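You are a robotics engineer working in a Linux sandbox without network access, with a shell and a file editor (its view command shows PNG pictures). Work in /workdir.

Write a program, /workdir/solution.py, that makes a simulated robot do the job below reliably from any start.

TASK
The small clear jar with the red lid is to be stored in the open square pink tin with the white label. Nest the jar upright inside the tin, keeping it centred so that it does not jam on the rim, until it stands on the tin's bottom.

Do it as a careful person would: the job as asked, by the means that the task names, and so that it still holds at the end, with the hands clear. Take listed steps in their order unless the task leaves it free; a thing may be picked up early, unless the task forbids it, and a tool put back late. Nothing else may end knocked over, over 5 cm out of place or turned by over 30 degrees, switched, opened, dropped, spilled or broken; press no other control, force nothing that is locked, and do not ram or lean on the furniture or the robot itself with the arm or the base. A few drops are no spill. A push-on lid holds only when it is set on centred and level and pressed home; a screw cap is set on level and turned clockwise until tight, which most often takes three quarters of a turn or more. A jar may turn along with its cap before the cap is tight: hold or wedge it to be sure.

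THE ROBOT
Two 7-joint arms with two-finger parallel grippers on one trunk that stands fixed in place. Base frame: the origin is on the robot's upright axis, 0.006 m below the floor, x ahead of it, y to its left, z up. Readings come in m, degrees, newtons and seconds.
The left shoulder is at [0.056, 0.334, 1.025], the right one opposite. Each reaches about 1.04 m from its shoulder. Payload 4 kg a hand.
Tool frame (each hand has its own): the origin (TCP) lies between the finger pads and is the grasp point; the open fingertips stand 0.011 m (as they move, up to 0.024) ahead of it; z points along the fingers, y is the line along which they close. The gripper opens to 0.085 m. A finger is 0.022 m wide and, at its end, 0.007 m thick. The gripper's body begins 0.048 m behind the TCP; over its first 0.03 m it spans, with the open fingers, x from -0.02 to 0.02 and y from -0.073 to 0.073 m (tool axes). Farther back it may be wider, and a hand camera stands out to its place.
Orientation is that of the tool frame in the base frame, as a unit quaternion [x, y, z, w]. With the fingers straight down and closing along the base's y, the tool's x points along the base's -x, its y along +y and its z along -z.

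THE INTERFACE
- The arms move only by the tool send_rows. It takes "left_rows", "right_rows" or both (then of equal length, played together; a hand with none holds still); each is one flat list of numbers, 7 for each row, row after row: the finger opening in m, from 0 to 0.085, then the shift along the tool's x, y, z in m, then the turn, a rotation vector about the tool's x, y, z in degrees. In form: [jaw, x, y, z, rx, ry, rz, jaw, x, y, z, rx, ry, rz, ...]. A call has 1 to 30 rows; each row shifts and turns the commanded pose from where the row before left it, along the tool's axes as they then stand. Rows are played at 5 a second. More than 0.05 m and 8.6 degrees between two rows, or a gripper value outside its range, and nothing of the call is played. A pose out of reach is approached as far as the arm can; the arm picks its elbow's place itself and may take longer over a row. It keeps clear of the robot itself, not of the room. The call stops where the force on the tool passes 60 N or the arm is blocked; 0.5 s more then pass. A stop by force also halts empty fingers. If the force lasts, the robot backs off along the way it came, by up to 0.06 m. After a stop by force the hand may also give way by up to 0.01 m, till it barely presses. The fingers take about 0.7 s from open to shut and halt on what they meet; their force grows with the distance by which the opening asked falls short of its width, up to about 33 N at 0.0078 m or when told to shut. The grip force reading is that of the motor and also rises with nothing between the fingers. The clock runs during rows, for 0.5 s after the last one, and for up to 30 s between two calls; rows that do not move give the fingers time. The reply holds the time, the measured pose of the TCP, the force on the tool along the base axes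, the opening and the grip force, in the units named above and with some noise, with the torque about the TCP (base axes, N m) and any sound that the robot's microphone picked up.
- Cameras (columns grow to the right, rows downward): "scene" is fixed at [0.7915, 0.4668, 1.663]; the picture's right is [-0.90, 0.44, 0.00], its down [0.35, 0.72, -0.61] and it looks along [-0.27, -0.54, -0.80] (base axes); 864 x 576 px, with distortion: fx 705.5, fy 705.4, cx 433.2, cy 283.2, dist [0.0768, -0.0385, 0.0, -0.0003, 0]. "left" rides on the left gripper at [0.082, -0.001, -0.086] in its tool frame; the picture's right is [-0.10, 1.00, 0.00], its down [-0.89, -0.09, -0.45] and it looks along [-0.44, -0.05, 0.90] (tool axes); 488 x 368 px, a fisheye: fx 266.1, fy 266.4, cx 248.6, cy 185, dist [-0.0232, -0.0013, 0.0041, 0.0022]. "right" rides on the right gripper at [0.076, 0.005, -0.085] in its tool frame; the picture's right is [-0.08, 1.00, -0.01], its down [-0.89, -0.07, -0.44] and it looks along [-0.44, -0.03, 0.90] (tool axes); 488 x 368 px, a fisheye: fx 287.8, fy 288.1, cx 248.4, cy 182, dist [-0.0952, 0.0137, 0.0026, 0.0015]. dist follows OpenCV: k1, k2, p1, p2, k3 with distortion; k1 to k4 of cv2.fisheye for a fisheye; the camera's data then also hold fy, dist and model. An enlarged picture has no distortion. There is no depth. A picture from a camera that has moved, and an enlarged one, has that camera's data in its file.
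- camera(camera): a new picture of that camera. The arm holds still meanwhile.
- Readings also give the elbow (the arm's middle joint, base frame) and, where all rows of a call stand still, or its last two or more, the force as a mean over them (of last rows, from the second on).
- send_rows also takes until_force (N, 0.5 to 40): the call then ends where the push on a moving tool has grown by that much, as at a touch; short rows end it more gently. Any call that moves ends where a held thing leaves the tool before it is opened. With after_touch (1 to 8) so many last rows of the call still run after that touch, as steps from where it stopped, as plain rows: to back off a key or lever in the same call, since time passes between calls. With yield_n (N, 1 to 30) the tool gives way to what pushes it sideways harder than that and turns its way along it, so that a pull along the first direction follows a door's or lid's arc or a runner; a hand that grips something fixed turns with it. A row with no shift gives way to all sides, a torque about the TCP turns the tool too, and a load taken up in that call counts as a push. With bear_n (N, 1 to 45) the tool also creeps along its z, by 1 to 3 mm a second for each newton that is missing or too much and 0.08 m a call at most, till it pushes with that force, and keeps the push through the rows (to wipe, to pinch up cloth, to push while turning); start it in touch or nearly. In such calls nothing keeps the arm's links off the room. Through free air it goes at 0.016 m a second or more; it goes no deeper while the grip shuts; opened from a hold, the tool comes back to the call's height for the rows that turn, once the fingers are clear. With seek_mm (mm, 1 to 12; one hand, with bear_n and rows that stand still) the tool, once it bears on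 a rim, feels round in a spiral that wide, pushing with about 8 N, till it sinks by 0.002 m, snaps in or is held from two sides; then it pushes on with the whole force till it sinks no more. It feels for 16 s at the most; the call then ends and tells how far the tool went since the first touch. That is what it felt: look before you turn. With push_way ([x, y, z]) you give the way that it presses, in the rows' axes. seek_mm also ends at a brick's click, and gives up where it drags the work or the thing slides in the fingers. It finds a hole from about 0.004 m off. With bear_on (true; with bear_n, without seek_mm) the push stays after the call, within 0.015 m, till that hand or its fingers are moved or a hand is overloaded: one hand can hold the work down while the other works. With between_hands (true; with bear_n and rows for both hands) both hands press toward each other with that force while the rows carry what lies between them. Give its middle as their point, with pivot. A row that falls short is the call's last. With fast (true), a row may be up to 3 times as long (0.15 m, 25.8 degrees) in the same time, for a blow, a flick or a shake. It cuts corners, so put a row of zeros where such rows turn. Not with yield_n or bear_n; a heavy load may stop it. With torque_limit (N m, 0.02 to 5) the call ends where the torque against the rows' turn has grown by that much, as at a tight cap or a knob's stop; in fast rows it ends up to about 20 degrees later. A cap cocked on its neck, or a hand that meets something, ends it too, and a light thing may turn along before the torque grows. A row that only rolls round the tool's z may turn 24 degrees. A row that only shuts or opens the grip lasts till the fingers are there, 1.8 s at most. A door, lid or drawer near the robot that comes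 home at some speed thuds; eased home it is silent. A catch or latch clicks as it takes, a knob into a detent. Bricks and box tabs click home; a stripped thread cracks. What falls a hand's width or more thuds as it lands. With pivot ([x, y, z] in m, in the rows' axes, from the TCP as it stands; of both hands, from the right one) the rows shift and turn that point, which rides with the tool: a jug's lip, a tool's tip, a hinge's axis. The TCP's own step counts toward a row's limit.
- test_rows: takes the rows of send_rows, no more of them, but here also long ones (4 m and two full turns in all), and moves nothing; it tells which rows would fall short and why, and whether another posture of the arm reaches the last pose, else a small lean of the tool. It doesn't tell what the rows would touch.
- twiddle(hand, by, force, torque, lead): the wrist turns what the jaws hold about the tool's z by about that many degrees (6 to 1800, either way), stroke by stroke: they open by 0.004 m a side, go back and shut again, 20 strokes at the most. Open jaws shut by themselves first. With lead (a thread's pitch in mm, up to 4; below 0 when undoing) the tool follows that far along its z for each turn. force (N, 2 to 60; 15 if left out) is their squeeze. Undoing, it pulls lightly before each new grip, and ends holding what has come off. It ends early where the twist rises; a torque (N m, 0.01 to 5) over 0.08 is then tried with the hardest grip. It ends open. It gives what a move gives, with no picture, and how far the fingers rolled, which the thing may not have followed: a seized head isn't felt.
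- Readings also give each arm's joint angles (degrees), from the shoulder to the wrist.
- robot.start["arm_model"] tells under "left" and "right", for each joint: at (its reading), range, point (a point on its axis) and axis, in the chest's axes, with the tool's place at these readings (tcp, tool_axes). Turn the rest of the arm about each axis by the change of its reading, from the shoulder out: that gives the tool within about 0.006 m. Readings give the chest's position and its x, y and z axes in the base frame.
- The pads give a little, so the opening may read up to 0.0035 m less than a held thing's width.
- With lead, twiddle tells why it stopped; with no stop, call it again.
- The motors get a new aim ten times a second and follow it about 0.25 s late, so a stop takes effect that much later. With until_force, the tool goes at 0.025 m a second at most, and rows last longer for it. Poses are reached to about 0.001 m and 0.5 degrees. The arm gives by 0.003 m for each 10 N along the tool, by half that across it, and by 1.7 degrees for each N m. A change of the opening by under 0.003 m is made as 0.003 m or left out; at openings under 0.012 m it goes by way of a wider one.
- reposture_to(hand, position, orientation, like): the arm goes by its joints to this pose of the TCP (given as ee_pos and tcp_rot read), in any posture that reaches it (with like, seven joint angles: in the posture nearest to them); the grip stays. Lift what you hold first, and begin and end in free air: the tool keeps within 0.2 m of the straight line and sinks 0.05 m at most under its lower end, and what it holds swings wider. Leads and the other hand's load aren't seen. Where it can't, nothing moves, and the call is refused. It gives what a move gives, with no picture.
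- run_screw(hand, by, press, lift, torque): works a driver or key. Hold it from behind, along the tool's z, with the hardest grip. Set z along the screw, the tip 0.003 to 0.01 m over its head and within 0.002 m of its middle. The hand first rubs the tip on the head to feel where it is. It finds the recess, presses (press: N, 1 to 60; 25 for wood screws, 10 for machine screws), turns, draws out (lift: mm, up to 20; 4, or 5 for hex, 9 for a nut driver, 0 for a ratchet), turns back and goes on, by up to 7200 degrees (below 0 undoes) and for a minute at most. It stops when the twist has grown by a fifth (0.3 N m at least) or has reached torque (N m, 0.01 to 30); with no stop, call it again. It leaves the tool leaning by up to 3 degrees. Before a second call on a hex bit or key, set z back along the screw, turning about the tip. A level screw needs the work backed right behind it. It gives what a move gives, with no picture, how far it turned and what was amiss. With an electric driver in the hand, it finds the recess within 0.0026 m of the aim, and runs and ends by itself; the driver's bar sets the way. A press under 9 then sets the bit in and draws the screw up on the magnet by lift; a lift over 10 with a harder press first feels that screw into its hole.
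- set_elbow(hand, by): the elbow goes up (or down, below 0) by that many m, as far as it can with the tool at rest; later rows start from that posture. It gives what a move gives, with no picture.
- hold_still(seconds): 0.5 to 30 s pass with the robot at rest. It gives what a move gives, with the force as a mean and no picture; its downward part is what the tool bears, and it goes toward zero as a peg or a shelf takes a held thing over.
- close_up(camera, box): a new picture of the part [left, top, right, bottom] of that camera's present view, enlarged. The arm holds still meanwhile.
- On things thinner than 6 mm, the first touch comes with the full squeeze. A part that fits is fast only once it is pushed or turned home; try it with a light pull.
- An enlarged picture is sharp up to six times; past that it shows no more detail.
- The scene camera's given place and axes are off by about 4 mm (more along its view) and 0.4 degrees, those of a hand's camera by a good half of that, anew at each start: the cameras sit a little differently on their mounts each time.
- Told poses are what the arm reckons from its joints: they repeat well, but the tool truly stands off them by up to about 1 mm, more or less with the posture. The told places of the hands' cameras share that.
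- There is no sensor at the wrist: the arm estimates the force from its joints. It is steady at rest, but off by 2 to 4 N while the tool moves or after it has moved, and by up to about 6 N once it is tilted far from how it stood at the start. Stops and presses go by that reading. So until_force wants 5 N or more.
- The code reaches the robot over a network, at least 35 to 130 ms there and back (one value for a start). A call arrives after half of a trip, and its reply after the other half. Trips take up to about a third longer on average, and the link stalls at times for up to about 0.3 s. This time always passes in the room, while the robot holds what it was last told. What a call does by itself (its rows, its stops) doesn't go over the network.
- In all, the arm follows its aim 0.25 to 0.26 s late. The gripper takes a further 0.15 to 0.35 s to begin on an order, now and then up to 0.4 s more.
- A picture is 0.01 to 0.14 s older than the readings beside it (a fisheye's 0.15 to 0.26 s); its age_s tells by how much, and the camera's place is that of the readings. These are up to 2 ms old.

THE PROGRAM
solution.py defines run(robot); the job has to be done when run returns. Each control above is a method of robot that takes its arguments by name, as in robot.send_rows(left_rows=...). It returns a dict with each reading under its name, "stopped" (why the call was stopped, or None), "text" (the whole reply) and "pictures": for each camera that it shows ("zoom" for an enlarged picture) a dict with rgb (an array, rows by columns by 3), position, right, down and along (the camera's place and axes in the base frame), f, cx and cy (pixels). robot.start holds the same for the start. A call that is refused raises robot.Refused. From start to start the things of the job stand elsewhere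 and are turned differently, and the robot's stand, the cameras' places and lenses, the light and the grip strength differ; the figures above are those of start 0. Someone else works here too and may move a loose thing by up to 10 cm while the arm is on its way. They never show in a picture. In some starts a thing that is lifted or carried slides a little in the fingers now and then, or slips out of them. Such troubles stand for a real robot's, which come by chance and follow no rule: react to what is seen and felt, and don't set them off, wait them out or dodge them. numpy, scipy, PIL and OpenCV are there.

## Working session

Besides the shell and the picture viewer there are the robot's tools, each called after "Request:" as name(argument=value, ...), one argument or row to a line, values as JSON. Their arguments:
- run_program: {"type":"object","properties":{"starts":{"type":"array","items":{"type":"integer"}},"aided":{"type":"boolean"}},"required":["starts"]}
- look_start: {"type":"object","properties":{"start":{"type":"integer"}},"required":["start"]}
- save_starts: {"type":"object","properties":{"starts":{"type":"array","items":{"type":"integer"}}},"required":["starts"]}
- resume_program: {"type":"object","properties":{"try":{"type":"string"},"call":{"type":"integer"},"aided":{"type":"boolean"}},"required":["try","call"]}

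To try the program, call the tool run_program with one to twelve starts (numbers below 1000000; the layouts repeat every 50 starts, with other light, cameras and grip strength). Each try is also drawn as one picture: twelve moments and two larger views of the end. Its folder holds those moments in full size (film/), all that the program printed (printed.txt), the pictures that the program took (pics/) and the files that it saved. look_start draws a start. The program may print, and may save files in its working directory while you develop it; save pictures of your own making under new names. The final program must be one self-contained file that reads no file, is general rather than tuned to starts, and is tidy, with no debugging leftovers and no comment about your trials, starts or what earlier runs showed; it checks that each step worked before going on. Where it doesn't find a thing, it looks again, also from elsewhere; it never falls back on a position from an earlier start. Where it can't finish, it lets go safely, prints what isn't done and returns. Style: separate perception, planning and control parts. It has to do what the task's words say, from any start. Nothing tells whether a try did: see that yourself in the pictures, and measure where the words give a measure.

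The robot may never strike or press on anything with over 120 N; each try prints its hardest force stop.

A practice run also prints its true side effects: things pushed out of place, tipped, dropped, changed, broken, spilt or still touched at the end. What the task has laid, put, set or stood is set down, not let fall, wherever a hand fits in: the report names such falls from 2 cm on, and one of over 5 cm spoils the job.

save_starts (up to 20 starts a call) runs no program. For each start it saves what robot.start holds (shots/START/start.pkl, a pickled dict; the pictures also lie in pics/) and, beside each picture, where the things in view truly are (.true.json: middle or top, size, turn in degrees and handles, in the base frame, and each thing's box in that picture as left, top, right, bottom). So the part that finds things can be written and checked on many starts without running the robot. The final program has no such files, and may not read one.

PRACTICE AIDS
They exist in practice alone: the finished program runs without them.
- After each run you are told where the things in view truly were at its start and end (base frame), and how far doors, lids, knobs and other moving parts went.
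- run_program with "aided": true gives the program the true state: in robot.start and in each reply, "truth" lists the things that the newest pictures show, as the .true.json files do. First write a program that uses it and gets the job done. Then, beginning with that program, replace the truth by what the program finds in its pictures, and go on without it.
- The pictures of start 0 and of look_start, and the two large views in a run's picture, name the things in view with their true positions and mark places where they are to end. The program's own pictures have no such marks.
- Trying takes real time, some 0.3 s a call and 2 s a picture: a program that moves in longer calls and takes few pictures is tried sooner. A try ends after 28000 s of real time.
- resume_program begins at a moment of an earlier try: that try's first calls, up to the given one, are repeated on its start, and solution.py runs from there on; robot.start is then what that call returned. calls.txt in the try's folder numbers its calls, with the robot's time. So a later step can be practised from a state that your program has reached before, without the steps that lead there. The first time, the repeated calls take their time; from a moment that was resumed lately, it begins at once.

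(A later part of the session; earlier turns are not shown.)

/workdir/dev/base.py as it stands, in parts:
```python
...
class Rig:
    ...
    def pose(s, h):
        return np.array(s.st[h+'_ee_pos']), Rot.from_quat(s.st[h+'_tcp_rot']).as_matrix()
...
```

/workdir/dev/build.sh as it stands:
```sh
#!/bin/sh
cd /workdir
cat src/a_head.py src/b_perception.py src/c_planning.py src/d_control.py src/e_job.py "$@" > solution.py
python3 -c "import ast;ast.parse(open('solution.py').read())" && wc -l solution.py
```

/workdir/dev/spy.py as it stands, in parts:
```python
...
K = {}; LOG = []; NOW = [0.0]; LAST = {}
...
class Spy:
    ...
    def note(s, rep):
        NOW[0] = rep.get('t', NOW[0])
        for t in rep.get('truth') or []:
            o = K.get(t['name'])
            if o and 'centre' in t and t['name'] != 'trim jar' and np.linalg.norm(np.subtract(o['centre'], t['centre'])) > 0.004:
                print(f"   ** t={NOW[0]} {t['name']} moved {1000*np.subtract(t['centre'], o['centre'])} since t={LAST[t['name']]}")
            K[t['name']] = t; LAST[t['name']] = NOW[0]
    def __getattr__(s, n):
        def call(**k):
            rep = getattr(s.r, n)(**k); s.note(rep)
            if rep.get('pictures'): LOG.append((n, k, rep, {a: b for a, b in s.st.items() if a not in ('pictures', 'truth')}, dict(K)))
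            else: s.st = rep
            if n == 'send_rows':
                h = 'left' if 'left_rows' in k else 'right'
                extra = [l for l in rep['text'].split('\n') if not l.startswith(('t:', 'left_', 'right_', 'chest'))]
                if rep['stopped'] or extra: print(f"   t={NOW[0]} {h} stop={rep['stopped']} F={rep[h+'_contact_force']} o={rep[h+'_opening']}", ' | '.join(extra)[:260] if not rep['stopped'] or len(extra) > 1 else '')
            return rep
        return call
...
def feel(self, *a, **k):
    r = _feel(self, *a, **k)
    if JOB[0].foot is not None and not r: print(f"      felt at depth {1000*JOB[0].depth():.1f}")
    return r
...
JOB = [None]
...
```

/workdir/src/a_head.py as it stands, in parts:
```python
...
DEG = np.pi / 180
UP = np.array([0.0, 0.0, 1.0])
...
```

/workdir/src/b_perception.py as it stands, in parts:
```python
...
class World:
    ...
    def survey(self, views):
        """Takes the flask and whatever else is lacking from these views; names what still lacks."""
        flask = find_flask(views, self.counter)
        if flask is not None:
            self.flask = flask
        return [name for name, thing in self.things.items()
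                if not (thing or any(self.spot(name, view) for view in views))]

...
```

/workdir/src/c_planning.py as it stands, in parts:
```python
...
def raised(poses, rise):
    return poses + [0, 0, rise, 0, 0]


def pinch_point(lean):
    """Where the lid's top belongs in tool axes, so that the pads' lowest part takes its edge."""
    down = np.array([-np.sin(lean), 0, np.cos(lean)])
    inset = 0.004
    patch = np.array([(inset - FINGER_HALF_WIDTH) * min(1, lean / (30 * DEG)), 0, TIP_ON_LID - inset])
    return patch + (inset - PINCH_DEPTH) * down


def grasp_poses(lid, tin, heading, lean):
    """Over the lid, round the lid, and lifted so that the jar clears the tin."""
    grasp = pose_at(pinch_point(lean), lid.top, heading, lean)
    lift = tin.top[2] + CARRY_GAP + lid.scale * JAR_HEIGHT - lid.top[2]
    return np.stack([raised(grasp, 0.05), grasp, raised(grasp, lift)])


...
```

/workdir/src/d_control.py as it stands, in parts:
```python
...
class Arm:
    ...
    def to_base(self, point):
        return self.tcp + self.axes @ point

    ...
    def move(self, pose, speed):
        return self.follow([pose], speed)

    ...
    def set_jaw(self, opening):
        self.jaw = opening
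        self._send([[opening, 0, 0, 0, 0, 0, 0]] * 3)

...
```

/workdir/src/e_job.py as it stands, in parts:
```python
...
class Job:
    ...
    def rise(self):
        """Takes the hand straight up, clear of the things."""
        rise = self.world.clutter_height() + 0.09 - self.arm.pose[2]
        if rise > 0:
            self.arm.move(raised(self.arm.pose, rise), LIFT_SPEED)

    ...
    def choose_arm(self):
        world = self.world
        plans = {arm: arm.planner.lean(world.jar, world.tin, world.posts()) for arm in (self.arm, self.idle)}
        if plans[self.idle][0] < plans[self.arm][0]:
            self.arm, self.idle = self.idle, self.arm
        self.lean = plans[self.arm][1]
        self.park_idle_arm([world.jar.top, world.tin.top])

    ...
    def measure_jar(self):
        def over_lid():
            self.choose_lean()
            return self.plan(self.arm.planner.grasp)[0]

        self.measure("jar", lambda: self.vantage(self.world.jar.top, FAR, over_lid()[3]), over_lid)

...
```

Request:
run_program(
  starts=[0,5,7,18],
  aided=true,
)

```text
start 0: the program ran to its end; ended at 81 s after 60 calls; force stops 0; side effects: none; picture: runs/012_start0/film.png
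truly, at the start (base frame, m): trim jar middle [0.713, 0.137, 0.854], turned 152.0 degrees; tea tin middle [0.798, -0.077, 0.863], turned -159.0 degrees
truly, at the end (base frame, m): trim jar middle [0.798, -0.08, 0.858], turned 102.0 degrees; tea tin middle [0.798, -0.08, 0.863], turned -160.0 degrees; sponge middle [0.728, 0.029, 0.822]; teaspoon middle [0.712, -0.271, 0.813], turned 52.0 degrees; lid middle [0.89, -0.226, 0.815], turned 56.0 degrees; flask cup middle [0.945, 0.16, 1.038], turned -33.0 degrees; vacuum flask middle [0.945, 0.16, 0.933], turned -33.0 degrees; enamel mug middle [1.082, -0.161, 0.846], turned 156.0 degrees
truly, parts that move: kettle lid turns from 0 (shut) to 82 (open) degrees: -0 at the start, -0 to -0 on the way, -0 at the end
0568 right joints allow a turn about the tool's z of: [160.0, -240.0]
   ** t=70.9 enamel mug moved [ -22. -324.    0.] since t=67.8
   ** t=70.9 enamel mug moved [ 87. 207.   0.] since t=70.9
   ** t=70.9 enamel mug moved [-65. 117.   0.] since t=70.9
   t=70.9 right stop=stopped in row 12 (right hand): the force on the tool changed by as much as was asked; the commanded pose now lies on the row's line, as far along as the tool got F=[-1.8, 0.3, -2.0] o=0.0568 right joints allow a turn about the tool's z of: [160.0, -250.0] | stopped in row 12 (right hand): the force on the tool changed by as much as was asked; the commanded pose now lies on the row's line, as far along as the tool got
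      felt at depth 90.2
   ** t=72.0 enamel mug moved [ -22. -324.    0.] since t=70.9
   ** t=72.0 enamel mug moved [ 87. 207.   0.] since t=72.0
   ** t=72.0 enamel mug moved [-65. 117.   0.] since t=72.0
   ** t=72.0 enamel mug moved [ -22. -324.    0.] since t=72.0
   ** t=72.0 enamel mug moved [ 87. 207.   0.] since t=72.0
   ** t=72.0 enamel mug moved [-65. 117.   0.] since t=72.0
t=70.9 lower depth 90.0 FALL 18
   ** t=73.5 enamel mug moved [ -22. -324.    0.] since t=72.0
   ** t=73.5 enamel mug moved [ 87. 207.   0.] since t=73.5
   ** t=73.5 enamel mug moved [-65. 117.   0.] since t=73.5
   t=73.5 right stop=None F=[-0.6, 0.0, 1.1] o=0.0633 right joints allow a turn about the tool's z of: [160.0, -250.0]
   ** t=75.2 enamel mug moved [ -22. -324.    0.] since t=73.5
   ** t=75.2 enamel mug moved [ 87. 207.   0.] since t=75.2
   ** t=75.2 enamel mug moved [-65. 117.   0.] since t=75.2
   t=75.2 right stop=None F=[-2.0, -0.4, -1.7] o=0.0633 right joints allow a turn about the tool's z of: [160.0, -240.0]
   ** t=76.8 enamel mug moved [ -22. -324.    0.] since t=75.2
   ** t=76.8 enamel mug moved [ 87. 207.   0.] since t=76.8
   ** t=76.8 enamel mug moved [-65. 117.   0.] since t=76.8
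   t=76.8 right stop=None F=[-2.1, -0.6, -1.9] o=0.0851 right joints allow a turn about the tool's z of: [160.0, -240.0]
t=76.8 release 
   ** t=78.2 enamel mug moved [ -22. -324.    0.] since t=76.8
   t=78.2 right stop=None F=[-2.1, 1.0, -1.5] o=0.0851 right joints allow a turn about the tool's z of: [160.0, -250.0]
t=79.3 fit jar err [-0.3 -1.4 -0.8] s=0.9916 tilt 0
t=79.3 seat over nested -0.1
   t=80.8 right stop=None F=[-1.5, -0.6, -2.1] o=0.0851 right joints allow a turn about the tool's z of: [160.0, -250.0]
Done: the jar stands upright on the tin's bottom.
cpu 2.6 pictures 20

start 5: the program ran to its end; ended at 217 s after 199 calls; force stops 0; side effects: jar tipped; picture: runs/012_start5/film.png
truly, at the start (base frame, m): trim jar middle [0.4, 0.223, 0.849], turned 122.0 degrees; tea tin middle [0.438, -0.202, 0.858], turned 95.0 degrees; flask cup middle [0.506, 0.147, 1.034], turned -14.0 degrees; vacuum flask middle [0.506, 0.147, 0.928], turned -14.0 degrees; sponge middle [0.351, 0.061, 0.818]; lid middle [0.552, -0.19, 0.811], turned -55.0 degrees
truly, at the end (base frame, m): trim jar middle [0.45, -0.214, 0.942], turned 84.0 degrees; tea tin middle [0.436, -0.201, 0.858], turned 92.0 degrees; lunch box lid middle [0.447, -0.609, 0.869], turned to -0.0 degrees (shut 0.0, open 105.0); lunch box middle [0.449, -0.608, 0.823], turned -56.0 degrees
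truly, parts that move: kettle lid turns from 0 (shut) to 82 (open) degrees: -0 at the start, -0 to -0 on the way, -0 at the end; kettle switch turns from 0 (shut) to 14 (open) degrees: 0 at the start, 0 to 0 on the way, 0 at the end; lunch box lid turns from 0 (shut) to 105 (open) degrees: -0 at the start, -0 to -0 on the way, -0 at the end
-230.0]
t=187.2 fit jar err [-0.  -0.1  0.2] s=0.9931 tilt 0
t=187.2 lid_in_hand off [ 0.8  0.4 -0.6] lean 24 o=0.0848 g=0.0 q=[57.0, 31.2, -10.8, 98.0, 12.2, 27.8, -9.8]
   t=188.1 right stop=None F=[0.0, 0.9, 1.4] o=0.0848 right joints allow a turn about the tool's z of: [220.0, -230.0]
   t=190.4 right stop=None F=[0.3, 0.9, 1.3] o=0.0568 right joints allow a turn about the tool's z of: [220.0, -230.0]
   t=193.3 right stop=None F=[0.1, 0.3, -1.9] o=0.0568 right joints allow a turn about the tool's z of: [210.0, -220.0]
t=193.3 pick 
   ** t=198.7 enamel mug moved [ -64. -377.    0.] since t=190.4
   t=198.7 right stop=None F=[-0.3, 1.3, -1.4] o=0.0568 right joints allow a turn about the tool's z of: [250.0, -220.0]
t=199.7 fit tin err [-1.2  0.4  0.3] s=0.9977 yaw -0.3
   ** t=201.9 enamel mug moved [ 76. 159.   0.] since t=201.9
   t=201.9 right stop=stopped in row 6 (right hand): the held thing left the tool; the commanded pose is now the measured one F=[-0.3, 1.0, 0.4] o=0.0431 right joints allow a turn about the tool's z of: [230.0, -120.0] | stopped in row 6 (right hand): the held thing left the tool; the commanded pose is now the measured one
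Setback: the jar is not in the fingers.
   ** t=203.6 enamel mug moved [ -76. -159.    0.] since t=201.9
   ** t=203.6 enamel mug moved [ 76. 159.   0.] since t=203.6
   t=203.6 right stop=None F=[-0.3, 1.0, 0.3] o=0.0501 right joints allow a turn about the tool's z of: [230.0, -120.0]
   ** t=205.4 enamel mug moved [ -76. -159.    0.] since t=203.6
   t=205.4 right stop=None F=[-0.3, 0.4, 0.2] o=0.0501 right joints allow a turn about the tool's z of: [220.0, -120.0]
   t=207.1 right stop=None F=[-0.1, 0.3, 0.3] o=0.0851 right joints allow a turn about the tool's z of: [220.0, -120.0]
t=207.1 release 
   t=208.3 right stop=None F=[-0.1, 0.4, 0.3] o=0.0851 right joints allow a turn about the tool's z of: [220.0, -120.0]
t=210.7 survey jar err [ -13.2   11.8 -106.7] s=0.9931 tilt 66 tin err [ 0.8 -0.6  0.3] s=0.9977 yaw 2.7 flask [50.6 13.6] [0.506, 0.147, 1.034]
   t=215.3 right stop=None F=[0.4, 0.7, -0.3] o=0.0851 right joints allow a turn about the tool's z of: [170.0, -180.0]
t=215.3 choose_arm left lean 24 park -55
Setback: the hand cannot get at the things as they stand.
   t=216.5 left stop=None F=[-1.5, 0.2, -1.1] o=0.0851 left joints allow a turn about the tool's z of: [180.0, -170.0]
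Not done: the jar does not stand in the tin, as the hand cannot get at the things as they stand.
cpu 6.9 pictures 77

start 7: the program ran to its end; ended at 89 s after 63 calls; force stops 0; side effects: none; picture: runs/012_start7/film.png
truly, at the start (base frame, m): trim jar middle [0.769, 0.286, 0.849], turned 172.0 degrees; tea tin middle [0.824, 0.062, 0.858], turned 170.0 degrees
truly, at the end (base frame, m): trim jar middle [0.824, 0.064, 0.853], turned 144.0 degrees; tea tin middle [0.824, 0.064, 0.858], turned 171.0 degrees; flask cup middle [0.846, 0.204, 1.034], turned 2.0 degrees; vacuum flask middle [0.846, 0.204, 0.928], turned 2.0 degrees; sponge middle [0.7, 0.183, 0.818]; lid middle [0.913, -0.163, 0.811], turned -31.0 degrees; enamel mug middle [1.054, 0.011, 0.842], turned 130.0 degrees; teaspoon middle [0.821, -0.269, 0.809], turned 50.0 degrees; enamel mug middle [1.132, 0.164, 0.842], turned 80.0 degrees
ce t=75.6
   ** t=76.8 enamel mug moved [ 78. 153.   0.] since t=76.8
   ** t=76.8 enamel mug moved [ -2. 133.   0.] since t=76.8
   ** t=76.8 enamel mug moved [ -76. -286.    0.] since t=76.8
   ** t=76.8 enamel mug moved [ 78. 153.   0.] since t=76.8
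   ** t=76.8 enamel mug moved [ -2. 133.   0.] since t=76.8
t=75.6 lower depth 91.3 FALL 18
   ** t=79.1 enamel mug moved [ -76. -286.    0.] since t=76.8
   ** t=79.1 enamel mug moved [ 78. 153.   0.] since t=79.1
   ** t=79.1 enamel mug moved [ -2. 133.   0.] since t=79.1
   t=79.1 left stop=None F=[0.9, 0.3, 0.3] o=0.0632 left joints allow a turn about the tool's z of: [170.0, -240.0]
   ** t=80.9 enamel mug moved [ -76. -286.    0.] since t=79.1
   ** t=80.9 enamel mug moved [ 78. 153.   0.] since t=80.9
   ** t=80.9 enamel mug moved [ -2. 133.   0.] since t=80.9
   t=80.9 left stop=None F=[1.0, 0.2, -1.2] o=0.0636 left joints allow a turn about the tool's z of: [160.0, -230.0]
   ** t=82.5 enamel mug moved [ -76. -286.    0.] since t=80.9
   ** t=82.5 enamel mug moved [ 78. 153.   0.] since t=82.5
   ** t=82.5 enamel mug moved [ -2. 133.   0.] since t=82.5
   t=82.5 left stop=None F=[1.0, 0.2, -1.3] o=0.0852 left joints allow a turn about the tool's z of: [160.0, -230.0]
t=82.5 release 
   ** t=86.7 enamel mug moved [ -76. -286.    0.] since t=82.5
   ** t=86.7 enamel mug moved [ 78. 153.   0.] since t=86.7
   ** t=86.7 enamel mug moved [ -2. 133.   0.] since t=86.7
   t=86.7 left stop=None F=[0.3, 1.2, -1.7] o=0.0852 left joints allow a turn about the tool's z of: [220.0, -240.0]
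   ** t=87.9 enamel mug moved [ -76. -286.    0.] since t=86.7
   ** t=87.9 enamel mug moved [ 78. 153.   0.] since t=87.9
   ** t=87.9 enamel mug moved [ -2. 133.   0.] since t=87.9
   ** t=87.9 enamel mug moved [ -76. -286.    0.] since t=87.9
   ** t=87.9 enamel mug moved [ 78. 153.   0.] since t=87.9
   ** t=87.9 enamel mug moved [ -2. 133.   0.] since t=87.9
   ** t=87.9 enamel mug moved [ -76. -286.    0.] since t=87.9
   ** t=87.9 enamel mug moved [ 78. 153.   0.] since t=87.9
   ** t=87.9 enamel mug moved [ -2. 133.   0.] since t=87.9
t=87.9 fit jar err [ 1.4 -1.8 -4.2] s=0.9894 tilt 0
t=87.9 seat over nested -3.1
   ** t=89.4 enamel mug moved [ -76. -286.    0.] since t=87.9
   ** t=89.4 enamel mug moved [ 78. 153.   0.] since t=89.4
   t=89.4 left stop=None F=[1.5, 0.7, -0.6] o=0.0852 left joints allow a turn about the tool's z of: [220.0, -230.0]
Done: the jar stands upright on the tin's bottom.
cpu 3.1 pictures 22

start 18: the program ran to its end; ended at 119 s after 102 calls; force stops 0; side effects: jar tipped; tea tin tipped; jar on the floor; tea tin/cap was pushed out of place; tea tin was pushed out of place; picture: runs/012_start18/film.png
truly, at the start (base frame, m): trim jar middle [0.864, 0.249, 0.85], turned -90.0 degrees; tea tin middle [0.812, -0.096, 0.859], turned -42.0 degrees
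truly, at the end (base frame, m): trim jar middle [0.624, -0.318, 0.036], turned 114.0 degrees; tea tin middle [0.874, -0.157, 0.839], turned 50.0 degrees
0.0317 left joints allow a turn about the tool's z of: [230.0, -150.0]
   t=90.6 left stop=None F=[-1.4, 1.0, 1.9] o=0.0317 left joints allow a turn about the tool's z of: [220.0, -140.0] | heard: thud
   t=92.6 left stop=None F=[-1.1, 0.7, 1.0] o=0.0851 left joints allow a turn about the tool's z of: [220.0, -140.0]
t=92.6 release 
   t=93.8 left stop=None F=[-1.0, 0.7, 0.9] o=0.0851 left joints allow a turn about the tool's z of: [220.0, -140.0]
t=96.1 survey jar err [186.3 222.3 813.6] s=0.9926 tilt 90 tin err [-62.6  61.7  39.1] s=0.9977 yaw -1.7 flask [99.4 18.4] [1.0, 0.187, 1.034]
   t=102.5 left stop=None F=[-1.0, -0.9, -0.5] o=0.0851 left joints allow a turn about the tool's z of: [220.0, -170.0]
t=102.5 choose_arm right lean 30 park 55
Setback: the hand cannot get at the things as they stand.
   t=103.7 right stop=None F=[0.9, -0.5, 1.0] o=0.0851 right joints allow a turn about the tool's z of: [170.0, -180.0]
t=106.0 survey jar err [186.3 222.3 813.6] s=0.9926 tilt 90 tin err [-62.6  61.7  39.1] s=0.9977 yaw -1.7 flask [99.4 17.6] [1.0, 0.187, 1.034]
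   t=107.4 left stop=None F=[-1.1, -0.8, -0.4] o=0.0851 left joints allow a turn about the tool's z of: [220.0, -170.0]
t=107.4 choose_arm right lean 30 park 55
Setback: the hand cannot get at the things as they stand.
   t=108.7 right stop=None F=[0.9, -0.4, 0.9] o=0.0851 right joints allow a turn about the tool's z of: [170.0, -180.0]
t=111.0 survey jar err [186.3 222.3 813.6] s=0.9926 tilt 90 tin err [-62.6  61.7  39.1] s=0.9977 yaw -1.7 flask [99.4 17.6] [1.0, 0.187, 1.034]
   t=112.4 left stop=None F=[-1.0, -0.9, -0.4] o=0.0851 left joints allow a turn about the tool's z of: [220.0, -170.0]
t=112.4 choose_arm right lean 30 park 55
Setback: the hand cannot get at the things as they stand.
   t=113.7 right stop=None F=[0.8, -0.5, 0.9] o=0.0851 right joints allow a turn about the tool's z of: [170.0, -180.0]
t=116.0 survey jar err [186.3 222.3 813.6] s=0.9926 tilt 90 tin err [-62.6  61.7  39.1] s=0.9977 yaw -1.7 flask [99.4 17.6] [1.0, 0.187, 1.034]
   t=117.4 left stop=None F=[-1.1, -0.8, -0.5] o=0.0851 left joints allow a turn about the tool's z of: [220.0, -170.0]
t=117.4 choose_arm right lean 30 park 55
Setback: the hand cannot get at the things as they stand.
   t=118.7 right stop=None F=[0.8, -0.5, 1.0] o=0.0851 right joints allow a turn about the tool's z of: [170.0, -180.0]
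Not done: the jar does not stand in the tin, as the hand cannot get at the things as they stand.
cpu 5.5 pictures 40
```

```bash
cd /workdir && for s in 5 18; do echo == $s; grep -v "enamel\|stop=None.*\]$" runs/012_start$s/printed.txt | sed -e 's/ [a-z]* joints allow.*//' -e 's/; the commanded pose[^F]*/ /' -e 's/the force on the tool changed by as much as was asked/force/' | cut -c1-190 | head -75; done
```

```text
== 5
t=2.7 survey jar err [-15.8  10.2  -2. ] s=1.0000 tilt 0 tin err [-14.    7.5  -2. ] s=1.0000 yaw 1.0 flask [49.8 14.4] [0.506, 0.147, 1.034]
t=12.2 choose_arm right lean 24 park 55
t=18.1 fit tin err [-1.3  0.2 -0. ] s=1.0000 yaw -0.1
t=21.1 fit tin err [-0.7  0.3  0.1] s=1.0000 yaw -0.1
t=21.1 measure tin err [-1.   0.3 -0.4] s=1.0020 yaw -0.1 cam 0.73 [-0.8  1.7  1.4]
t=26.0 fit jar err [-0.6 -0.2 -2.3] s=1.0000 tilt 0
t=32.7 fit jar err [-0.  -0.5 -0.8] s=1.0000 tilt 0
t=35.7 fit jar err [-0.7 -0.  -2.9] s=1.0000 tilt 0
t=38.7 fit jar err [-0.5 -0.4 -0.9] s=1.0000 tilt 0
t=38.7 measure jar err [-0.6 -0.2  0.1] s=0.9926 tilt 0 cam 0.73 [-0.8  1.7  1.4]
t=42.8 fit jar err [-0.2 -0.4  0.4] s=0.9926 tilt 0
t=42.8 lid_in_hand off [ 0.5  0.8 -0.1] lean 24 o=0.0851 g=0.1 q=[53.6, 39.3, -17.2, 83.5, 19.0, 35.4, -13.6]
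   t=47.2 right stop=stopped in row 5 (right hand): the held thing left the tool F=[-1.0, 0.7, 0.9] o=0.0
Setback: the jar is not in the fingers.
t=52.6 release 
t=56.0 survey jar err [ 4.7 -9.6 -1.4] s=0.9926 tilt 0 tin err [-1.   0.3 -0.4] s=1.0020 yaw -0.1 flask [49.8 15.2] [0.506, 0.147, 1.034]
t=57.4 choose_arm right lean 24 park 55
t=62.2 fit tin err [-1.2  0.4 -1.4] s=1.0020 yaw -0.1
t=65.4 fit tin err [-0.8  0.4 -0.1] s=1.0020 yaw -0.1
t=65.4 measure tin err [-1.   0.3  1. ] s=0.9954 yaw -0.1 cam 0.73 [-0.8  1.7  1.4]
t=70.3 fit jar err [-0.9 -0.6 -0.3] s=0.9926 tilt 0
t=73.4 fit jar err [-0.3 -0.5  0.3] s=0.9926 tilt 0
t=73.4 measure jar err [-0.6 -0.6 -0.3] s=0.9946 tilt 0 cam 0.73 [-0.8  1.7  1.4]
t=77.7 fit jar err [-0.3 -0.6 -0. ] s=0.9946 tilt 0
t=77.7 lid_in_hand off [ 0.2 -0.  -1.1] lean 24 o=0.0848 g=0.1 q=[58.1, 39.4, -10.7, 82.4, 11.5, 35.0, -7.8]
t=83.7 pick 
   t=85.3 right stop=stopped in row 5 (right hand): the held thing left the tool F=[0.5, 1.3, -0.1] o=0.0039
Setback: the jar is not in the fingers.
t=90.7 release 
t=94.1 survey jar err [ 26.8 -13.5   1. ] s=0.9946 tilt 0 tin err [-1.   0.3  1. ] s=0.9954 yaw -0.1 flask [49.8 15.2] [0.506, 0.147, 1.034]
t=95.5 choose_arm right lean 24 park 55
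t=100.3 fit tin err [-1.2  0.2  0.8] s=0.9954 yaw -0.1
t=103.5 fit tin err [-0.8  0.1  1.1] s=0.9954 yaw -0.1
t=103.5 measure tin err [-1.   0.1  1.4] s=0.9937 yaw -0.1 cam 0.73 [-0.8  1.7  1.4]
t=110.2 fit jar err [-0.7 -0.9 -0.5] s=0.9946 tilt 0
t=113.2 fit jar err [-0.1 -0.6 -0.4] s=0.9946 tilt 0
t=113.2 measure jar err [-0.4 -0.8 -1.5] s=0.9994 tilt 0 cam 0.73 [-0.8  1.7  1.4]
t=117.5 fit jar err [-0.3 -1.  -0.4] s=0.9994 tilt 0
t=117.5 lid_in_hand off [ 0.4 -0.8 -1.6] lean 24 o=0.0851 g=0.1 q=[56.6, 32.5, -11.0, 95.8, 12.3, 28.8, -9.6]
   t=122.9 right stop=stopped in row 12 (right hand): the held thing left the tool F=[0.6, -0.2, 0.1] o=0.0361
Setback: the jar is not in the fingers.
t=128.2 release 
t=131.5 survey jar err [5.4 7.2 2.1] s=0.9994 tilt 0 tin err [-1.   0.1  1.4] s=0.9937 yaw -0.1 flask [49.8 15.2] [0.506, 0.147, 1.034]
t=132.9 choose_arm right lean 24 park 55
t=137.7 fit tin err [-1.3  0.4  1.6] s=0.9937 yaw -0.1
t=140.8 fit tin err [-0.9  0.2  1.3] s=0.9937 yaw -0.1
t=140.8 measure tin err [-1.1  0.3  1.1] s=0.9950 yaw -0.1 cam 0.73 [-0.8  1.7  1.4]
t=145.1 fit jar err [-1.2 -0.2 -2.3] s=0.9994 tilt 0
t=148.1 fit jar err [-0.6 -0.5 -1.1] s=0.9994 tilt 0
t=148.1 measure jar err [-0.9 -0.4 -0.6] s=0.9953 tilt 0 cam 0.73 [-0.8  1.7  1.4]
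t=152.2 fit jar err [-0.5 -0.2 -0.1] s=0.9953 tilt 0
t=152.2 lid_in_hand off [ 0.2  0.6 -0.3] lean 24 o=0.0851 g=0.1 q=[57.0, 31.4, -10.9, 97.6, 12.2, 27.9, -9.6]
   t=157.6 right stop=stopped in row 12 (right hand): the held thing left the tool F=[0.1, 0.7, 1.1] o=0.0308
Setback: the jar is not in the fingers.
t=163.0 release 
t=166.5 survey jar err [-0.7  1.7  1.2] s=0.9953 tilt 0 tin err [-1.1  0.3  1.1] s=0.9950 yaw -0.1 flask [49.8 15.2] [0.506, 0.147, 1.034]
t=167.9 choose_arm right lean 24 park 55
t=172.6 fit tin err [-1.1  0.1  1.6] s=0.9950 yaw -0.1
t=175.7 fit tin err [-0.9  0.1  1.1] s=0.9950 yaw -0.1
t=175.7 measure tin err [-1.   0.1  0.7] s=0.9977 yaw -0.1 cam 0.73 [-0.8  1.7  1.4]
t=180.2 fit jar err [-0.5 -0.1 -1.3] s=0.9953 tilt 0
t=183.2 fit jar err [-0.  -0.3 -0.2] s=0.9953 tilt 0
t=183.2 measure jar err [-0.3 -0.2 -0. ] s=0.9931 tilt 0 cam 0.73 [-0.8  1.7  1.4]
t=187.2 fit jar err [-0.  -0.1  0.2] s=0.9931 tilt 0
t=187.2 lid_in_hand off [ 0.8  0.4 -0.6] lean 24 o=0.0848 g=0.0 q=[57.0, 31.2, -10.8, 98.0, 12.2, 27.8, -9.8]
t=193.3 pick 
t=199.7 fit tin err [-1.2  0.4  0.3] s=0.9977 yaw -0.3
   t=201.9 right stop=stopped in row 6 (right hand): the held thing left the tool F=[-0.3, 1.0, 0.4] o=0.0431
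Setback: the jar is not in the fingers.
t=207.1 release 
t=210.7 survey jar err [ -13.2   11.8 -106.7] s=0.9931 tilt 66 tin err [ 0.8 -0.6  0.3] s=0.9977 yaw 2.7 flask [50.6 13.6] [0.506, 0.147, 1.034]
t=215.3 choose_arm left lean 24 park -55
Setback: the hand cannot get at the things as they stand.
Not done: the jar does not stand in the tin, as the hand cannot get at the things as they stand.
cpu 6.9 pictures 77
== 18
t=2.6 survey jar err [ 5.9  6.2 -2. ] s=1.0000 tilt 0 tin err [ 5.  2. -2.] s=1.0000 yaw 0.0 flask [99.4 18.4] None
t=12.3 choose_arm left lean 51 park -55
t=19.4 fit tin err [-0.7  1.1 -0.2] s=1.0000 yaw 0.3
t=22.9 fit tin err [-0.5  0.7 -0.4] s=1.0000 yaw 0.3
t=22.9 measure tin err [-0.5  0.9 -0.5] s=1.0009 yaw 0.3 cam 0.78 [-2.  -0.5  0.2]
t=27.5 fit jar err [-0.2 -0.1 -3.5] s=1.0000 tilt 0
t=30.6 fit jar err [-1.6  0.2 -1.8] s=1.0000 tilt 0
t=30.6 measure jar err [-1.8  0.2 -0.6] s=0.9914 tilt 0 cam 0.78 [-2.  -0.5  0.2]
t=35.0 fit jar err [-1.3 -0.2 -0.2] s=0.9914 tilt 0
t=35.0 lid_in_hand off [ 1.2  0.9 -0.6] lean 51 o=0.0851 g=0.0 q=[4.6, 48.8, -1.3, 81.0, -10.3, -0.6, 11.3]
   t=40.8 left stop=stopped in row 9 (left hand): the held thing left the tool F=[0.8, 0.4, 3.0] o=0.0016
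Setback: the jar is not in the fingers.
t=46.1 release 
t=49.6 survey jar err [-0.4 15.8 -1.4] s=0.9914 tilt 0 tin err [-0.5  0.9 -0.5] s=1.0009 yaw 0.3 flask [99.4 18.4] [1.0, 0.187, 1.034]
t=51.4 choose_arm left lean 51 park -55
t=55.5 fit tin err [-0.3  1.2 -1. ] s=1.0009 yaw 0.3
t=58.5 fit tin err [-0.4  0.7 -0.4] s=1.0009 yaw 0.3
t=58.5 measure tin err [-0.7  0.9  0. ] s=0.9977 yaw 0.3 cam 0.78 [-2.  -0.5  0.2]
t=63.7 fit jar err [-1.5  0.2 -1.3] s=0.9914 tilt 0
t=67.5 fit jar err [-1.5  0.3 -0.5] s=0.9914 tilt 0
t=67.5 measure jar err [-1.5  0.3 -1.1] s=0.9926 tilt 0 cam 0.78 [-2.  -0.5  0.2]
t=72.7 fit jar err [-1.5  0.1 -0.6] s=0.9926 tilt 0
t=72.7 lid_in_hand off [ 0.6 -0.3  0. ] lean 51 o=0.0851 g=0.1 q=[6.3, 49.0, -0.6, 80.7, 1.1, -0.8, -0.2]
t=78.5 pick 
t=84.4 fit tin err [-0.6  0.7  0.1] s=0.9977 yaw 0.3
   ** t=87.1 tea tin moved [ 52. -54.  -5.] since t=84.4
   t=87.1 left stop=stopped in row 9 (left hand): the held thing left the tool F=[-1.0, 1.2, 0.7] o=0.0253
Setback: the jar is not in the fingers.
   ** t=88.7 tea tin moved [ 10.  -7. -15.] since t=87.1
   ** t=88.7 lid moved [37. 46.  0.] since t=87.1
   t=90.6 left stop=None F=[-1.4, 1.0, 1.9] o=0.0317
t=92.6 release 
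t=96.1 survey jar err [186.3 222.3 813.6] s=0.9926 tilt 90 tin err [-62.6  61.7  39.1] s=0.9977 yaw -1.7 flask [99.4 18.4] [1.0, 0.187, 1.034]
t=102.5 choose_arm right lean 30 park 55
Setback: the hand cannot get at the things as they stand.
t=106.0 survey jar err [186.3 222.3 813.6] s=0.9926 tilt 90 tin err [-62.6  61.7  39.1] s=0.9977 yaw -1.7 flask [99.4 17.6] [1.0, 0.187, 1.034]
t=107.4 choose_arm right lean 30 park 55
Setback: the hand cannot get at the things as they stand.
t=111.0 survey jar err [186.3 222.3 813.6] s=0.9926 tilt 90 tin err [-62.6  61.7  39.1] s=0.9977 yaw -1.7 flask [99.4 17.6] [1.0, 0.187, 1.034]
t=112.4 choose_arm right lean 30 park 55
Setback: the hand cannot get at the things as they stand.
t=116.0 survey jar err [186.3 222.3 813.6] s=0.9926 tilt 90 tin err [-62.6  61.7  39.1] s=0.9977 yaw -1.7 flask [99.4 17.6] [1.0, 0.187, 1.034]
t=117.4 choose_arm right lean 30 park 55
Setback: the hand cannot get at the things as they stand.
Not done: the jar does not stand in the tin, as the hand cannot get at the things as they stand.
cpu 5.5 pictures 40
```

View /workdir/runs/012_start18/film.png

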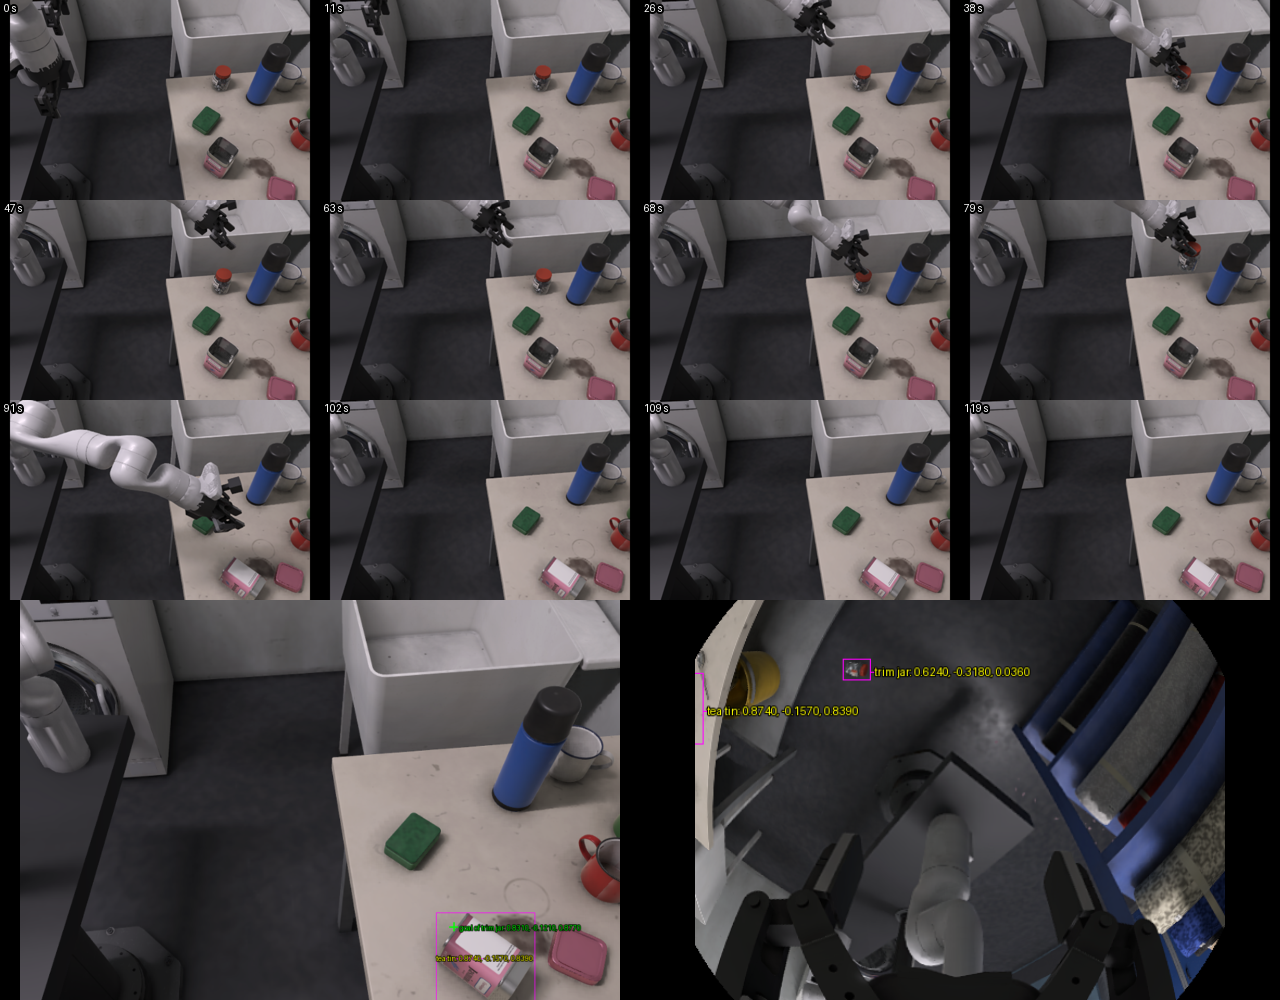

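```bash
cd /workdir && python3 - <<'E'
s=open('dev/spy.py').read()
s=s.replace("t['name'] != 'trim jar' and","t['name'] not in ('trim jar', 'enamel mug') and")
a=s.index("                extra = "); b=s.index("            return rep")
s=s[:a]+'''                extra = [l.split(';')[0].replace('the force on the tool changed by as much as was asked', 'force') for l in rep['text'].split('\\n') if not l.startswith(('t:', 'left_', 'right_', 'chest', 'left joints', 'right joints'))]
                if extra: print(f"   t={NOW[0]} F={rep[h+'_contact_force']} o={rep[h+'_opening']}", ' | '.join(extra)[:200])
'''+s[b:]
open('dev/spy.py','w').write(s)
E
cat > dev/e8.py <<'E'
PINCH_DEPTH = 0.022
def run(robot):
    import builtins
    j = JOB[0] = Job(Spy(robot)); P = builtins.print; builtins.print = lambda *a, **k: None
    j.survey(); j.choose_arm(); j.measure_jar(); a = j.arm
    over, grasp, lifted = grasp_poses(j.world.jar, j.world.tin, *a.pose[3:])
    a.move(grasp, 0.03); a.set_jaw(0); builtins.print = P
    def rep(tag):
        j.robot.camera(camera=a.hand); J = K['trim jar']
        off = Rotation.from_rotvec(-a.pose[3]*UP).apply(np.array(J['centre'])+0.0475*UP-a.to_base(pinch_point(j.lean)))
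        print(f"{tag} {NOW[0]} {np.round(1000*off).astype(int)} t{J['tilt']} o{a.opening*1000:.1f}", end=' | ')
        return a.opening > 0.05
    print('lean', j.lean/DEG, a.reading[a.hand+'_grasp_force']); rep('grip')
    side = np.array([0.03, -0.03, 0, 0, 0])
    for tag, p in [('u', raised(grasp, 0.03)), ('u', raised(grasp, 0.08)), ('u', lifted), ('s', lifted+side), ('w', None), ('s', lifted), ('s', lifted+2*side), ('s', lifted), ('w', None), ('d', raised(grasp, 0.06)), ('u', lifted), ('d', raised(grasp, 0.03))]:
        if p is None: a.reading = j.robot.hold_still(seconds=5)
        else: a.move(p, 0.06)
        if not rep(tag): break
    else: a.feel(raised(grasp, -0.005), 0.02)
    a.set_jaw(0.085); j.rise()
E
dev/build.sh dev/spy.py dev/e8.py
```

```text
1070 solution.py
```

Request:
run_program(
  starts=[5,18,1,2,4,6,8,10],
  aided=true,
)

```text
start 5: the program ran to its end; ended at 31 s after 22 calls; force stops 0; side effects: none; picture: runs/013_start5/film.png
truly, at the start (base frame, m): trim jar middle [0.4, 0.223, 0.849], turned 122.0 degrees; tea tin middle [0.438, -0.202, 0.858], turned 95.0 degrees; flask cup middle [0.506, 0.147, 1.034], turned -14.0 degrees; vacuum flask middle [0.506, 0.147, 0.928], turned -14.0 degrees; sponge middle [0.351, 0.061, 0.818]; lid middle [0.552, -0.19, 0.811], turned -55.0 degrees
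truly, at the end (base frame, m): trim jar middle [0.401, 0.223, 0.849], turned 121.0 degrees; tea tin middle [0.438, -0.202, 0.858], turned 95.0 degrees; flask cup middle [0.506, 0.147, 1.034], turned -14.0 degrees; vacuum flask middle [0.506, 0.147, 0.928], turned -14.0 degrees; sponge middle [0.351, 0.061, 0.818]; enamel mug middle [0.766, 0.181, 0.842], turned -25.0 degrees
lean 24.0 39.6
grip 25.5 [0 0 0] t0 o56.3 |    t=26.9 F=[-0.8, 0.8, 1.0] o=0.0417 stopped in row 3 (right hand): the held thing left the tool
u 26.9 [  1   0 -30] t0 o41.7 |

start 18: the program ran to its end; ended at 65 s after 45 calls; force stops 0; side effects: none; picture: runs/013_start18/film.png
truly, at the start (base frame, m): trim jar middle [0.864, 0.249, 0.85], turned -90.0 degrees; tea tin middle [0.812, -0.096, 0.859], turned -42.0 degrees
truly, at the end (base frame, m): trim jar middle [0.866, 0.25, 0.85], turned -88.0 degrees; tea tin middle [0.812, -0.096, 0.859], turned -42.0 degrees; flask cup middle [1.0, 0.187, 1.034], turned 30.0 degrees; vacuum flask middle [1.0, 0.187, 0.929], turned 30.0 degrees; sponge middle [0.791, 0.07, 0.818]; enamel mug middle [1.135, 0.258, 0.842], turned -25.0 degrees; enamel mug middle [1.114, 0.013, 0.842], turned 125.0 degrees; enamel mug middle [1.208, 0.12, 0.842], turned 102.0 degrees
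lean 51.0 29.9
grip 28.0 [2 1 1] t0 o57.0 | u 29.4 [2 0 1] t0 o57.0 | u 31.1 [1 0 0] t0 o57.0 | u 32.7 [1 0 0] t0 o57.0 | s 34.1 [2 0 0] t0 o57.0 | w 39.8 [2 0 0] t0 o57.0 | s 41.2 [2 0 0] t0 o57.0 | s 43.5 [ 2 -1  0] t0 o57.0 | s 45.7 [1 0 0] t0 o57.0 | w 51.4 [1 0 0] t0 o57.0 | d 53.4 [1 0 0] t0 o57.0 | u 55.4 [1 0 1] t0 o57.0 | d 57.9 [ 2  1 -2] t1 o57.0 |

start 1: the program ran to its end; ended at 74 s after 56 calls; force stops 0; side effects: none; picture: runs/013_start1/film.png
truly, at the start (base frame, m): trim jar middle [0.813, -0.038, 0.838], turned 128.0 degrees; tea tin middle [0.656, -0.146, 0.847], turned -29.0 degrees; sponge middle [0.692, 0.11, 0.807]; flask cup middle [0.862, 0.192, 1.022], turned -52.0 degrees
truly, at the end (base frame, m): trim jar middle [0.897, -0.022, 0.838], turned 131.0 degrees; tea tin middle [0.656, -0.146, 0.847], turned -29.0 degrees; flask cup middle [0.862, 0.192, 1.022], turned -52.0 degrees; lid middle [0.918, -0.148, 0.799], turned 64.0 degrees; vacuum flask middle [0.862, 0.192, 0.917], turned -52.0 degrees; enamel mug middle [1.118, 0.042, 0.83], turned 40.0 degrees; sponge middle [0.692, 0.11, 0.807]; teaspoon middle [0.756, -0.235, 0.798], turned 19.0 degrees; enamel mug middle [1.125, -0.127, 0.83], turned 75.0 degrees; enamel mug middle [1.126, 0.198, 0.83], turned 39.0 degrees; kettle lid middle [1.078, -0.362, 1.005], turned to -0.0 degrees (shut 0.0, open 82.0); kettle middle [1.089, -0.387, 0.904], turned -65.0 degrees; kettle base middle [1.076, -0.359, 0.802], turned -65.0 degrees
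truly, parts that move: kettle lid turns from 0 (shut) to 82 (open) degrees: -0 at the start, -0 to -0 on the way, -0 at the end; kettle switch turns from 0 (shut) to 14 (open) degrees: 0 at the start, 0 to 0 on the way, 0 at the end
lean 45.0 34.1
grip 35.0 [ 0  0 -2] t0 o57.1 | u 36.3 [ 0  0 -3] t0 o57.1 | u 38.1 [ 1  0 -2] t0 o57.1 | u 39.9 [ 0  0 -2] t0 o57.1 | s 41.3 [ 1  0 -2] t0 o57.1 | w 46.9 [ 1  0 -2] t0 o57.1 | s 48.3 [ 0  0 -2] t0 o57.1 | s 51.4 [ 1  1 -2] t0 o57.1 | s 53.8 [ 1  1 -2] t0 o57.1 | w 59.4 [ 1  0 -3] t0 o57.1 | d 61.5 [ 0  1 -2] t0 o57.1 | u 63.7 [ 1  1 -2] t0 o57.1 | d 66.5 [ 1  0 -2] t0 o57.1 |

start 2: the program ran to its end; ended at 73 s after 57 calls; force stops 0; side effects: none; picture: runs/013_start2/film.png
truly, at the start (base frame, m): trim jar middle [0.582, 0.175, 0.85], turned -136.0 degrees; tea tin middle [0.76, -0.158, 0.859], turned 44.0 degrees; flask cup middle [0.738, 0.118, 1.034], turned 54.0 degrees; sponge middle [0.697, -0.062, 0.819]; vacuum flask middle [0.738, 0.118, 0.929], turned 54.0 degrees
truly, at the end (base frame, m): trim jar middle [0.514, 0.107, 0.85], turned -136.0 degrees; tea tin middle [0.76, -0.158, 0.859], turned 44.0 degrees; flask cup middle [0.738, 0.118, 1.034], turned 54.0 degrees; vacuum flask middle [0.738, 0.118, 0.929], turned 54.0 degrees; sponge middle [0.697, -0.062, 0.819]; tap spout middle [0.529, 0.783, 1.133], turned to 0.0 degrees (shut 0.0, open 60.0); enamel mug middle [0.868, 0.286, 0.842], turned 14.0 degrees
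truly, parts that move: tap spout turns from 0 (shut) to 60 (open) degrees: 0 at the start, 0 to 0 on the way, 0 at the end
lean 24.0 27.0
grip 35.5 [-1  0  0] t0 o57.1 | u 36.8 [-1  0  0] t0 o57.1 | u 38.5 [0 0 0] t0 o57.1 | u 40.2 [-1  0  0] t0 o57.1 | s 41.7 [-1  0  0] t0 o57.1 | w 47.4 [-1  0  0] t0 o57.1 | s 48.9 [-1  0  0] t0 o57.1 | s 51.1 [-1  1  1] t0 o57.1 | s 53.4 [-1  0  0] t0 o57.1 | w 59.1 [-1  0  0] t0 o57.1 | d 61.4 [-1  0  0] t0 o57.1 | u 63.6 [-1  0  0] t0 o57.1 | d 66.1 [-1  0  0] t0 o57.1 |

start 4: the program ran to its end; ended at 33 s after 25 calls; force stops 0; side effects: jar tipped; picture: runs/013_start4/film.png
truly, at the start (base frame, m): trim jar middle [0.782, 0.067, 0.845], turned 145.0 degrees; tea tin middle [0.722, -0.214, 0.854], turned -167.0 degrees; sponge middle [0.701, -0.009, 0.813]
truly, at the end (base frame, m): trim jar middle [0.776, 0.154, 0.831], turned -174.0 degrees; tea tin middle [0.722, -0.214, 0.854], turned -167.0 degrees; flask cup middle [0.945, 0.051, 1.029], turned 33.0 degrees; vacuum flask middle [0.945, 0.051, 0.924], turned 33.0 degrees; sponge middle [0.701, -0.009, 0.813]; enamel mug middle [0.976, -0.092, 0.837], turned 109.0 degrees; enamel mug middle [1.072, 0.078, 0.837], turned -22.0 degrees; lid middle [0.892, -0.289, 0.806], turned -35.0 degrees
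lean 36.0 40.2
grip 26.4 [-1 -1  0] t0 o56.8 | u 27.6 [ 0 -1  0] t0 o56.8 | u 29.3 [ 0 -1  0] t0 o56.8 |    t=31.2 F=[1.0, 0.9, 0.4] o=0.0 heard: thud | stopped in row 5 (right hand): the held thing left the tool
u 31.2 [  38   78 -140] t90 o0.0 |

start 6: the program ran to its end; ended at 48 s after 35 calls; force stops 0; side effects: none; picture: runs/013_start6/film.png
truly, at the start (base frame, m): trim jar middle [0.732, 0.268, 0.851], turned -97.0 degrees; tea tin middle [0.871, 0.015, 0.86], turned -163.0 degrees
truly, at the end (base frame, m): trim jar middle [0.761, 0.264, 0.851], turned -87.0 degrees; tea tin middle [0.871, 0.015, 0.86], turned -163.0 degrees; flask cup middle [0.974, 0.253, 1.035], turned -3.0 degrees; sponge middle [0.738, 0.129, 0.819]; vacuum flask middle [0.974, 0.253, 0.93], turned -3.0 degrees; enamel mug middle [1.101, 0.263, 0.843], turned -27.0 degrees; enamel mug middle [1.066, 0.14, 0.843], turned 84.0 degrees
lean 45.0 31.1
grip 27.9 [ 2 -1  0] t0 o57.1 | u 29.1 [2 1 0] t0 o57.1 | u 30.7 [2 0 0] t0 o57.1 | u 32.3 [3 0 0] t0 o57.1 | s 33.7 [ 2  0 -1] t0 o57.1 | w 39.3 [2 0 0] t0 o57.1 | s 40.8 [2 0 0] t0 o57.1 | s 43.0 [2 0 0] t0 o57.1 |    t=45.6 F=[0.7, 0.1, -0.2] o=0.0029 heard: thud | stopped in row 8 (left hand): the held thing left the tool
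s 45.6 [  31   -2 -130] t0 o2.9 |

start 8: the program ran to its end; ended at 74 s after 56 calls; force stops 0; side effects: none; picture: runs/013_start8/film.png
truly, at the start (base frame, m): trim jar middle [0.539, 0.108, 0.847], turned -69.0 degrees; tea tin middle [0.695, -0.112, 0.856], turned 138.0 degrees; flask cup middle [0.739, 0.064, 1.032], turned -42.0 degrees; sponge middle [0.646, -0.018, 0.816]; vacuum flask middle [0.739, 0.064, 0.926], turned -42.0 degrees
truly, at the end (base frame, m): trim jar middle [0.6, 0.12, 0.847], turned -67.0 degrees; tea tin middle [0.695, -0.112, 0.856], turned 138.0 degrees; flask cup middle [0.739, 0.064, 1.032], turned -42.0 degrees; vacuum flask middle [0.739, 0.064, 0.926], turned -42.0 degrees; sponge middle [0.646, -0.018, 0.816]; enamel mug middle [1.013, 0.125, 0.84], turned -34.0 degrees; enamel mug middle [0.974, -0.026, 0.84], turned 86.0 degrees
lean 24.0 26.9
grip 35.6 [ 0  0 -1] t0 o57.3 | u 37.0 [ 0  0 -1] t0 o57.3 | u 38.7 [ 0  0 -1] t0 o57.3 | u 40.5 [ 0  0 -1] t0 o57.3 | s 42.0 [ 0  0 -1] t0 o57.3 | w 47.8 [ 0  0 -1] t0 o57.3 | s 49.4 [0 0 0] t0 o57.3 | s 51.7 [ 0  0 -1] t0 o57.3 | s 54.0 [ 0  0 -1] t0 o57.3 | w 59.8 [ 0  0 -1] t0 o57.3 | d 61.9 [ 0  0 -1] t0 o57.3 | u 64.1 [ 0  0 -1] t0 o57.3 | d 66.8 [-1  0 -1] t0 o57.3 |

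start 10: the program ran to its end; ended at 73 s after 56 calls; force stops 0; side effects: none; picture: runs/013_start10/film.png
truly, at the start (base frame, m): trim jar middle [0.567, 0.147, 0.838], turned -176.0 degrees; tea tin middle [0.795, -0.142, 0.847], turned 142.0 degrees; flask cup middle [0.618, 0.28, 1.023], turned 22.0 degrees; vacuum flask middle [0.618, 0.28, 0.917], turned 22.0 degrees
truly, at the end (base frame, m): trim jar middle [0.542, 0.226, 0.838], turned -175.0 degrees; tea tin middle [0.795, -0.142, 0.847], turned 142.0 degrees; flask cup middle [0.618, 0.28, 1.023], turned 22.0 degrees; vacuum flask middle [0.618, 0.28, 0.917], turned 22.0 degrees; sponge middle [0.669, 0.033, 0.807]; tap spout middle [0.475, 0.852, 1.121], turned to 0.0 degrees (shut 0.0, open 60.0); enamel mug middle [0.824, 0.439, 0.831], turned 25.0 degrees; enamel mug middle [0.918, 0.247, 0.831], turned 160.0 degrees
truly, parts that move: tap spout turns from 0 (shut) to 60 (open) degrees: 0 at the start, 0 to 0 on the way, 0 at the end
lean 45.0 30.7
grip 35.0 [0 0 0] t0 o56.8 | u 36.2 [1 0 1] t0 o56.8 | u 37.9 [ 1 -1  1] t0 o56.8 | u 39.7 [1 0 1] t0 o56.8 | s 41.1 [0 0 0] t0 o56.8 | w 46.7 [ 1 -1  1] t0 o56.8 | s 48.1 [0 0 0] t0 o56.8 | s 50.4 [ 0 -1  1] t0 o56.8 | s 52.6 [1 0 1] t0 o56.8 | w 58.2 [1 0 1] t0 o56.8 | d 60.5 [1 0 1] t0 o56.8 | u 62.7 [1 0 0] t0 o56.8 | d 65.3 [0 0 1] t0 o56.8 |
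```

```bash
cd /workdir && python3 - <<'E'
s=open('dev/e8.py').read()
s=s.replace("PINCH_DEPTH = 0.022","PINCH_DEPTH = 0.056")
s=s.replace('''        print(f"{tag} {NOW[0]} {np.round(1000*off).astype(int)} t{J['tilt']} o{a.opening*1000:.1f}", end=' | ')
''','''        if not last or np.linalg.norm(off-last[-1]) > 0.0018: print(f"{tag} {NOW[0]} {np.round(1000*off).astype(int)} t{J['tilt']} o{a.opening*1000:.1f}", end=' | ')
        last.append(off)
''').replace("    def rep(tag):","    last = []\n    def rep(tag):")
open('dev/e8.py','w').write(s)
E
sed -i 's/raised(grasp, 0.05), grasp/raised(grasp, 0.04 + PINCH_DEPTH), grasp/' src/c_planning.py
dev/build.sh dev/spy.py dev/e8.py
```

```text
1072 solution.py
```

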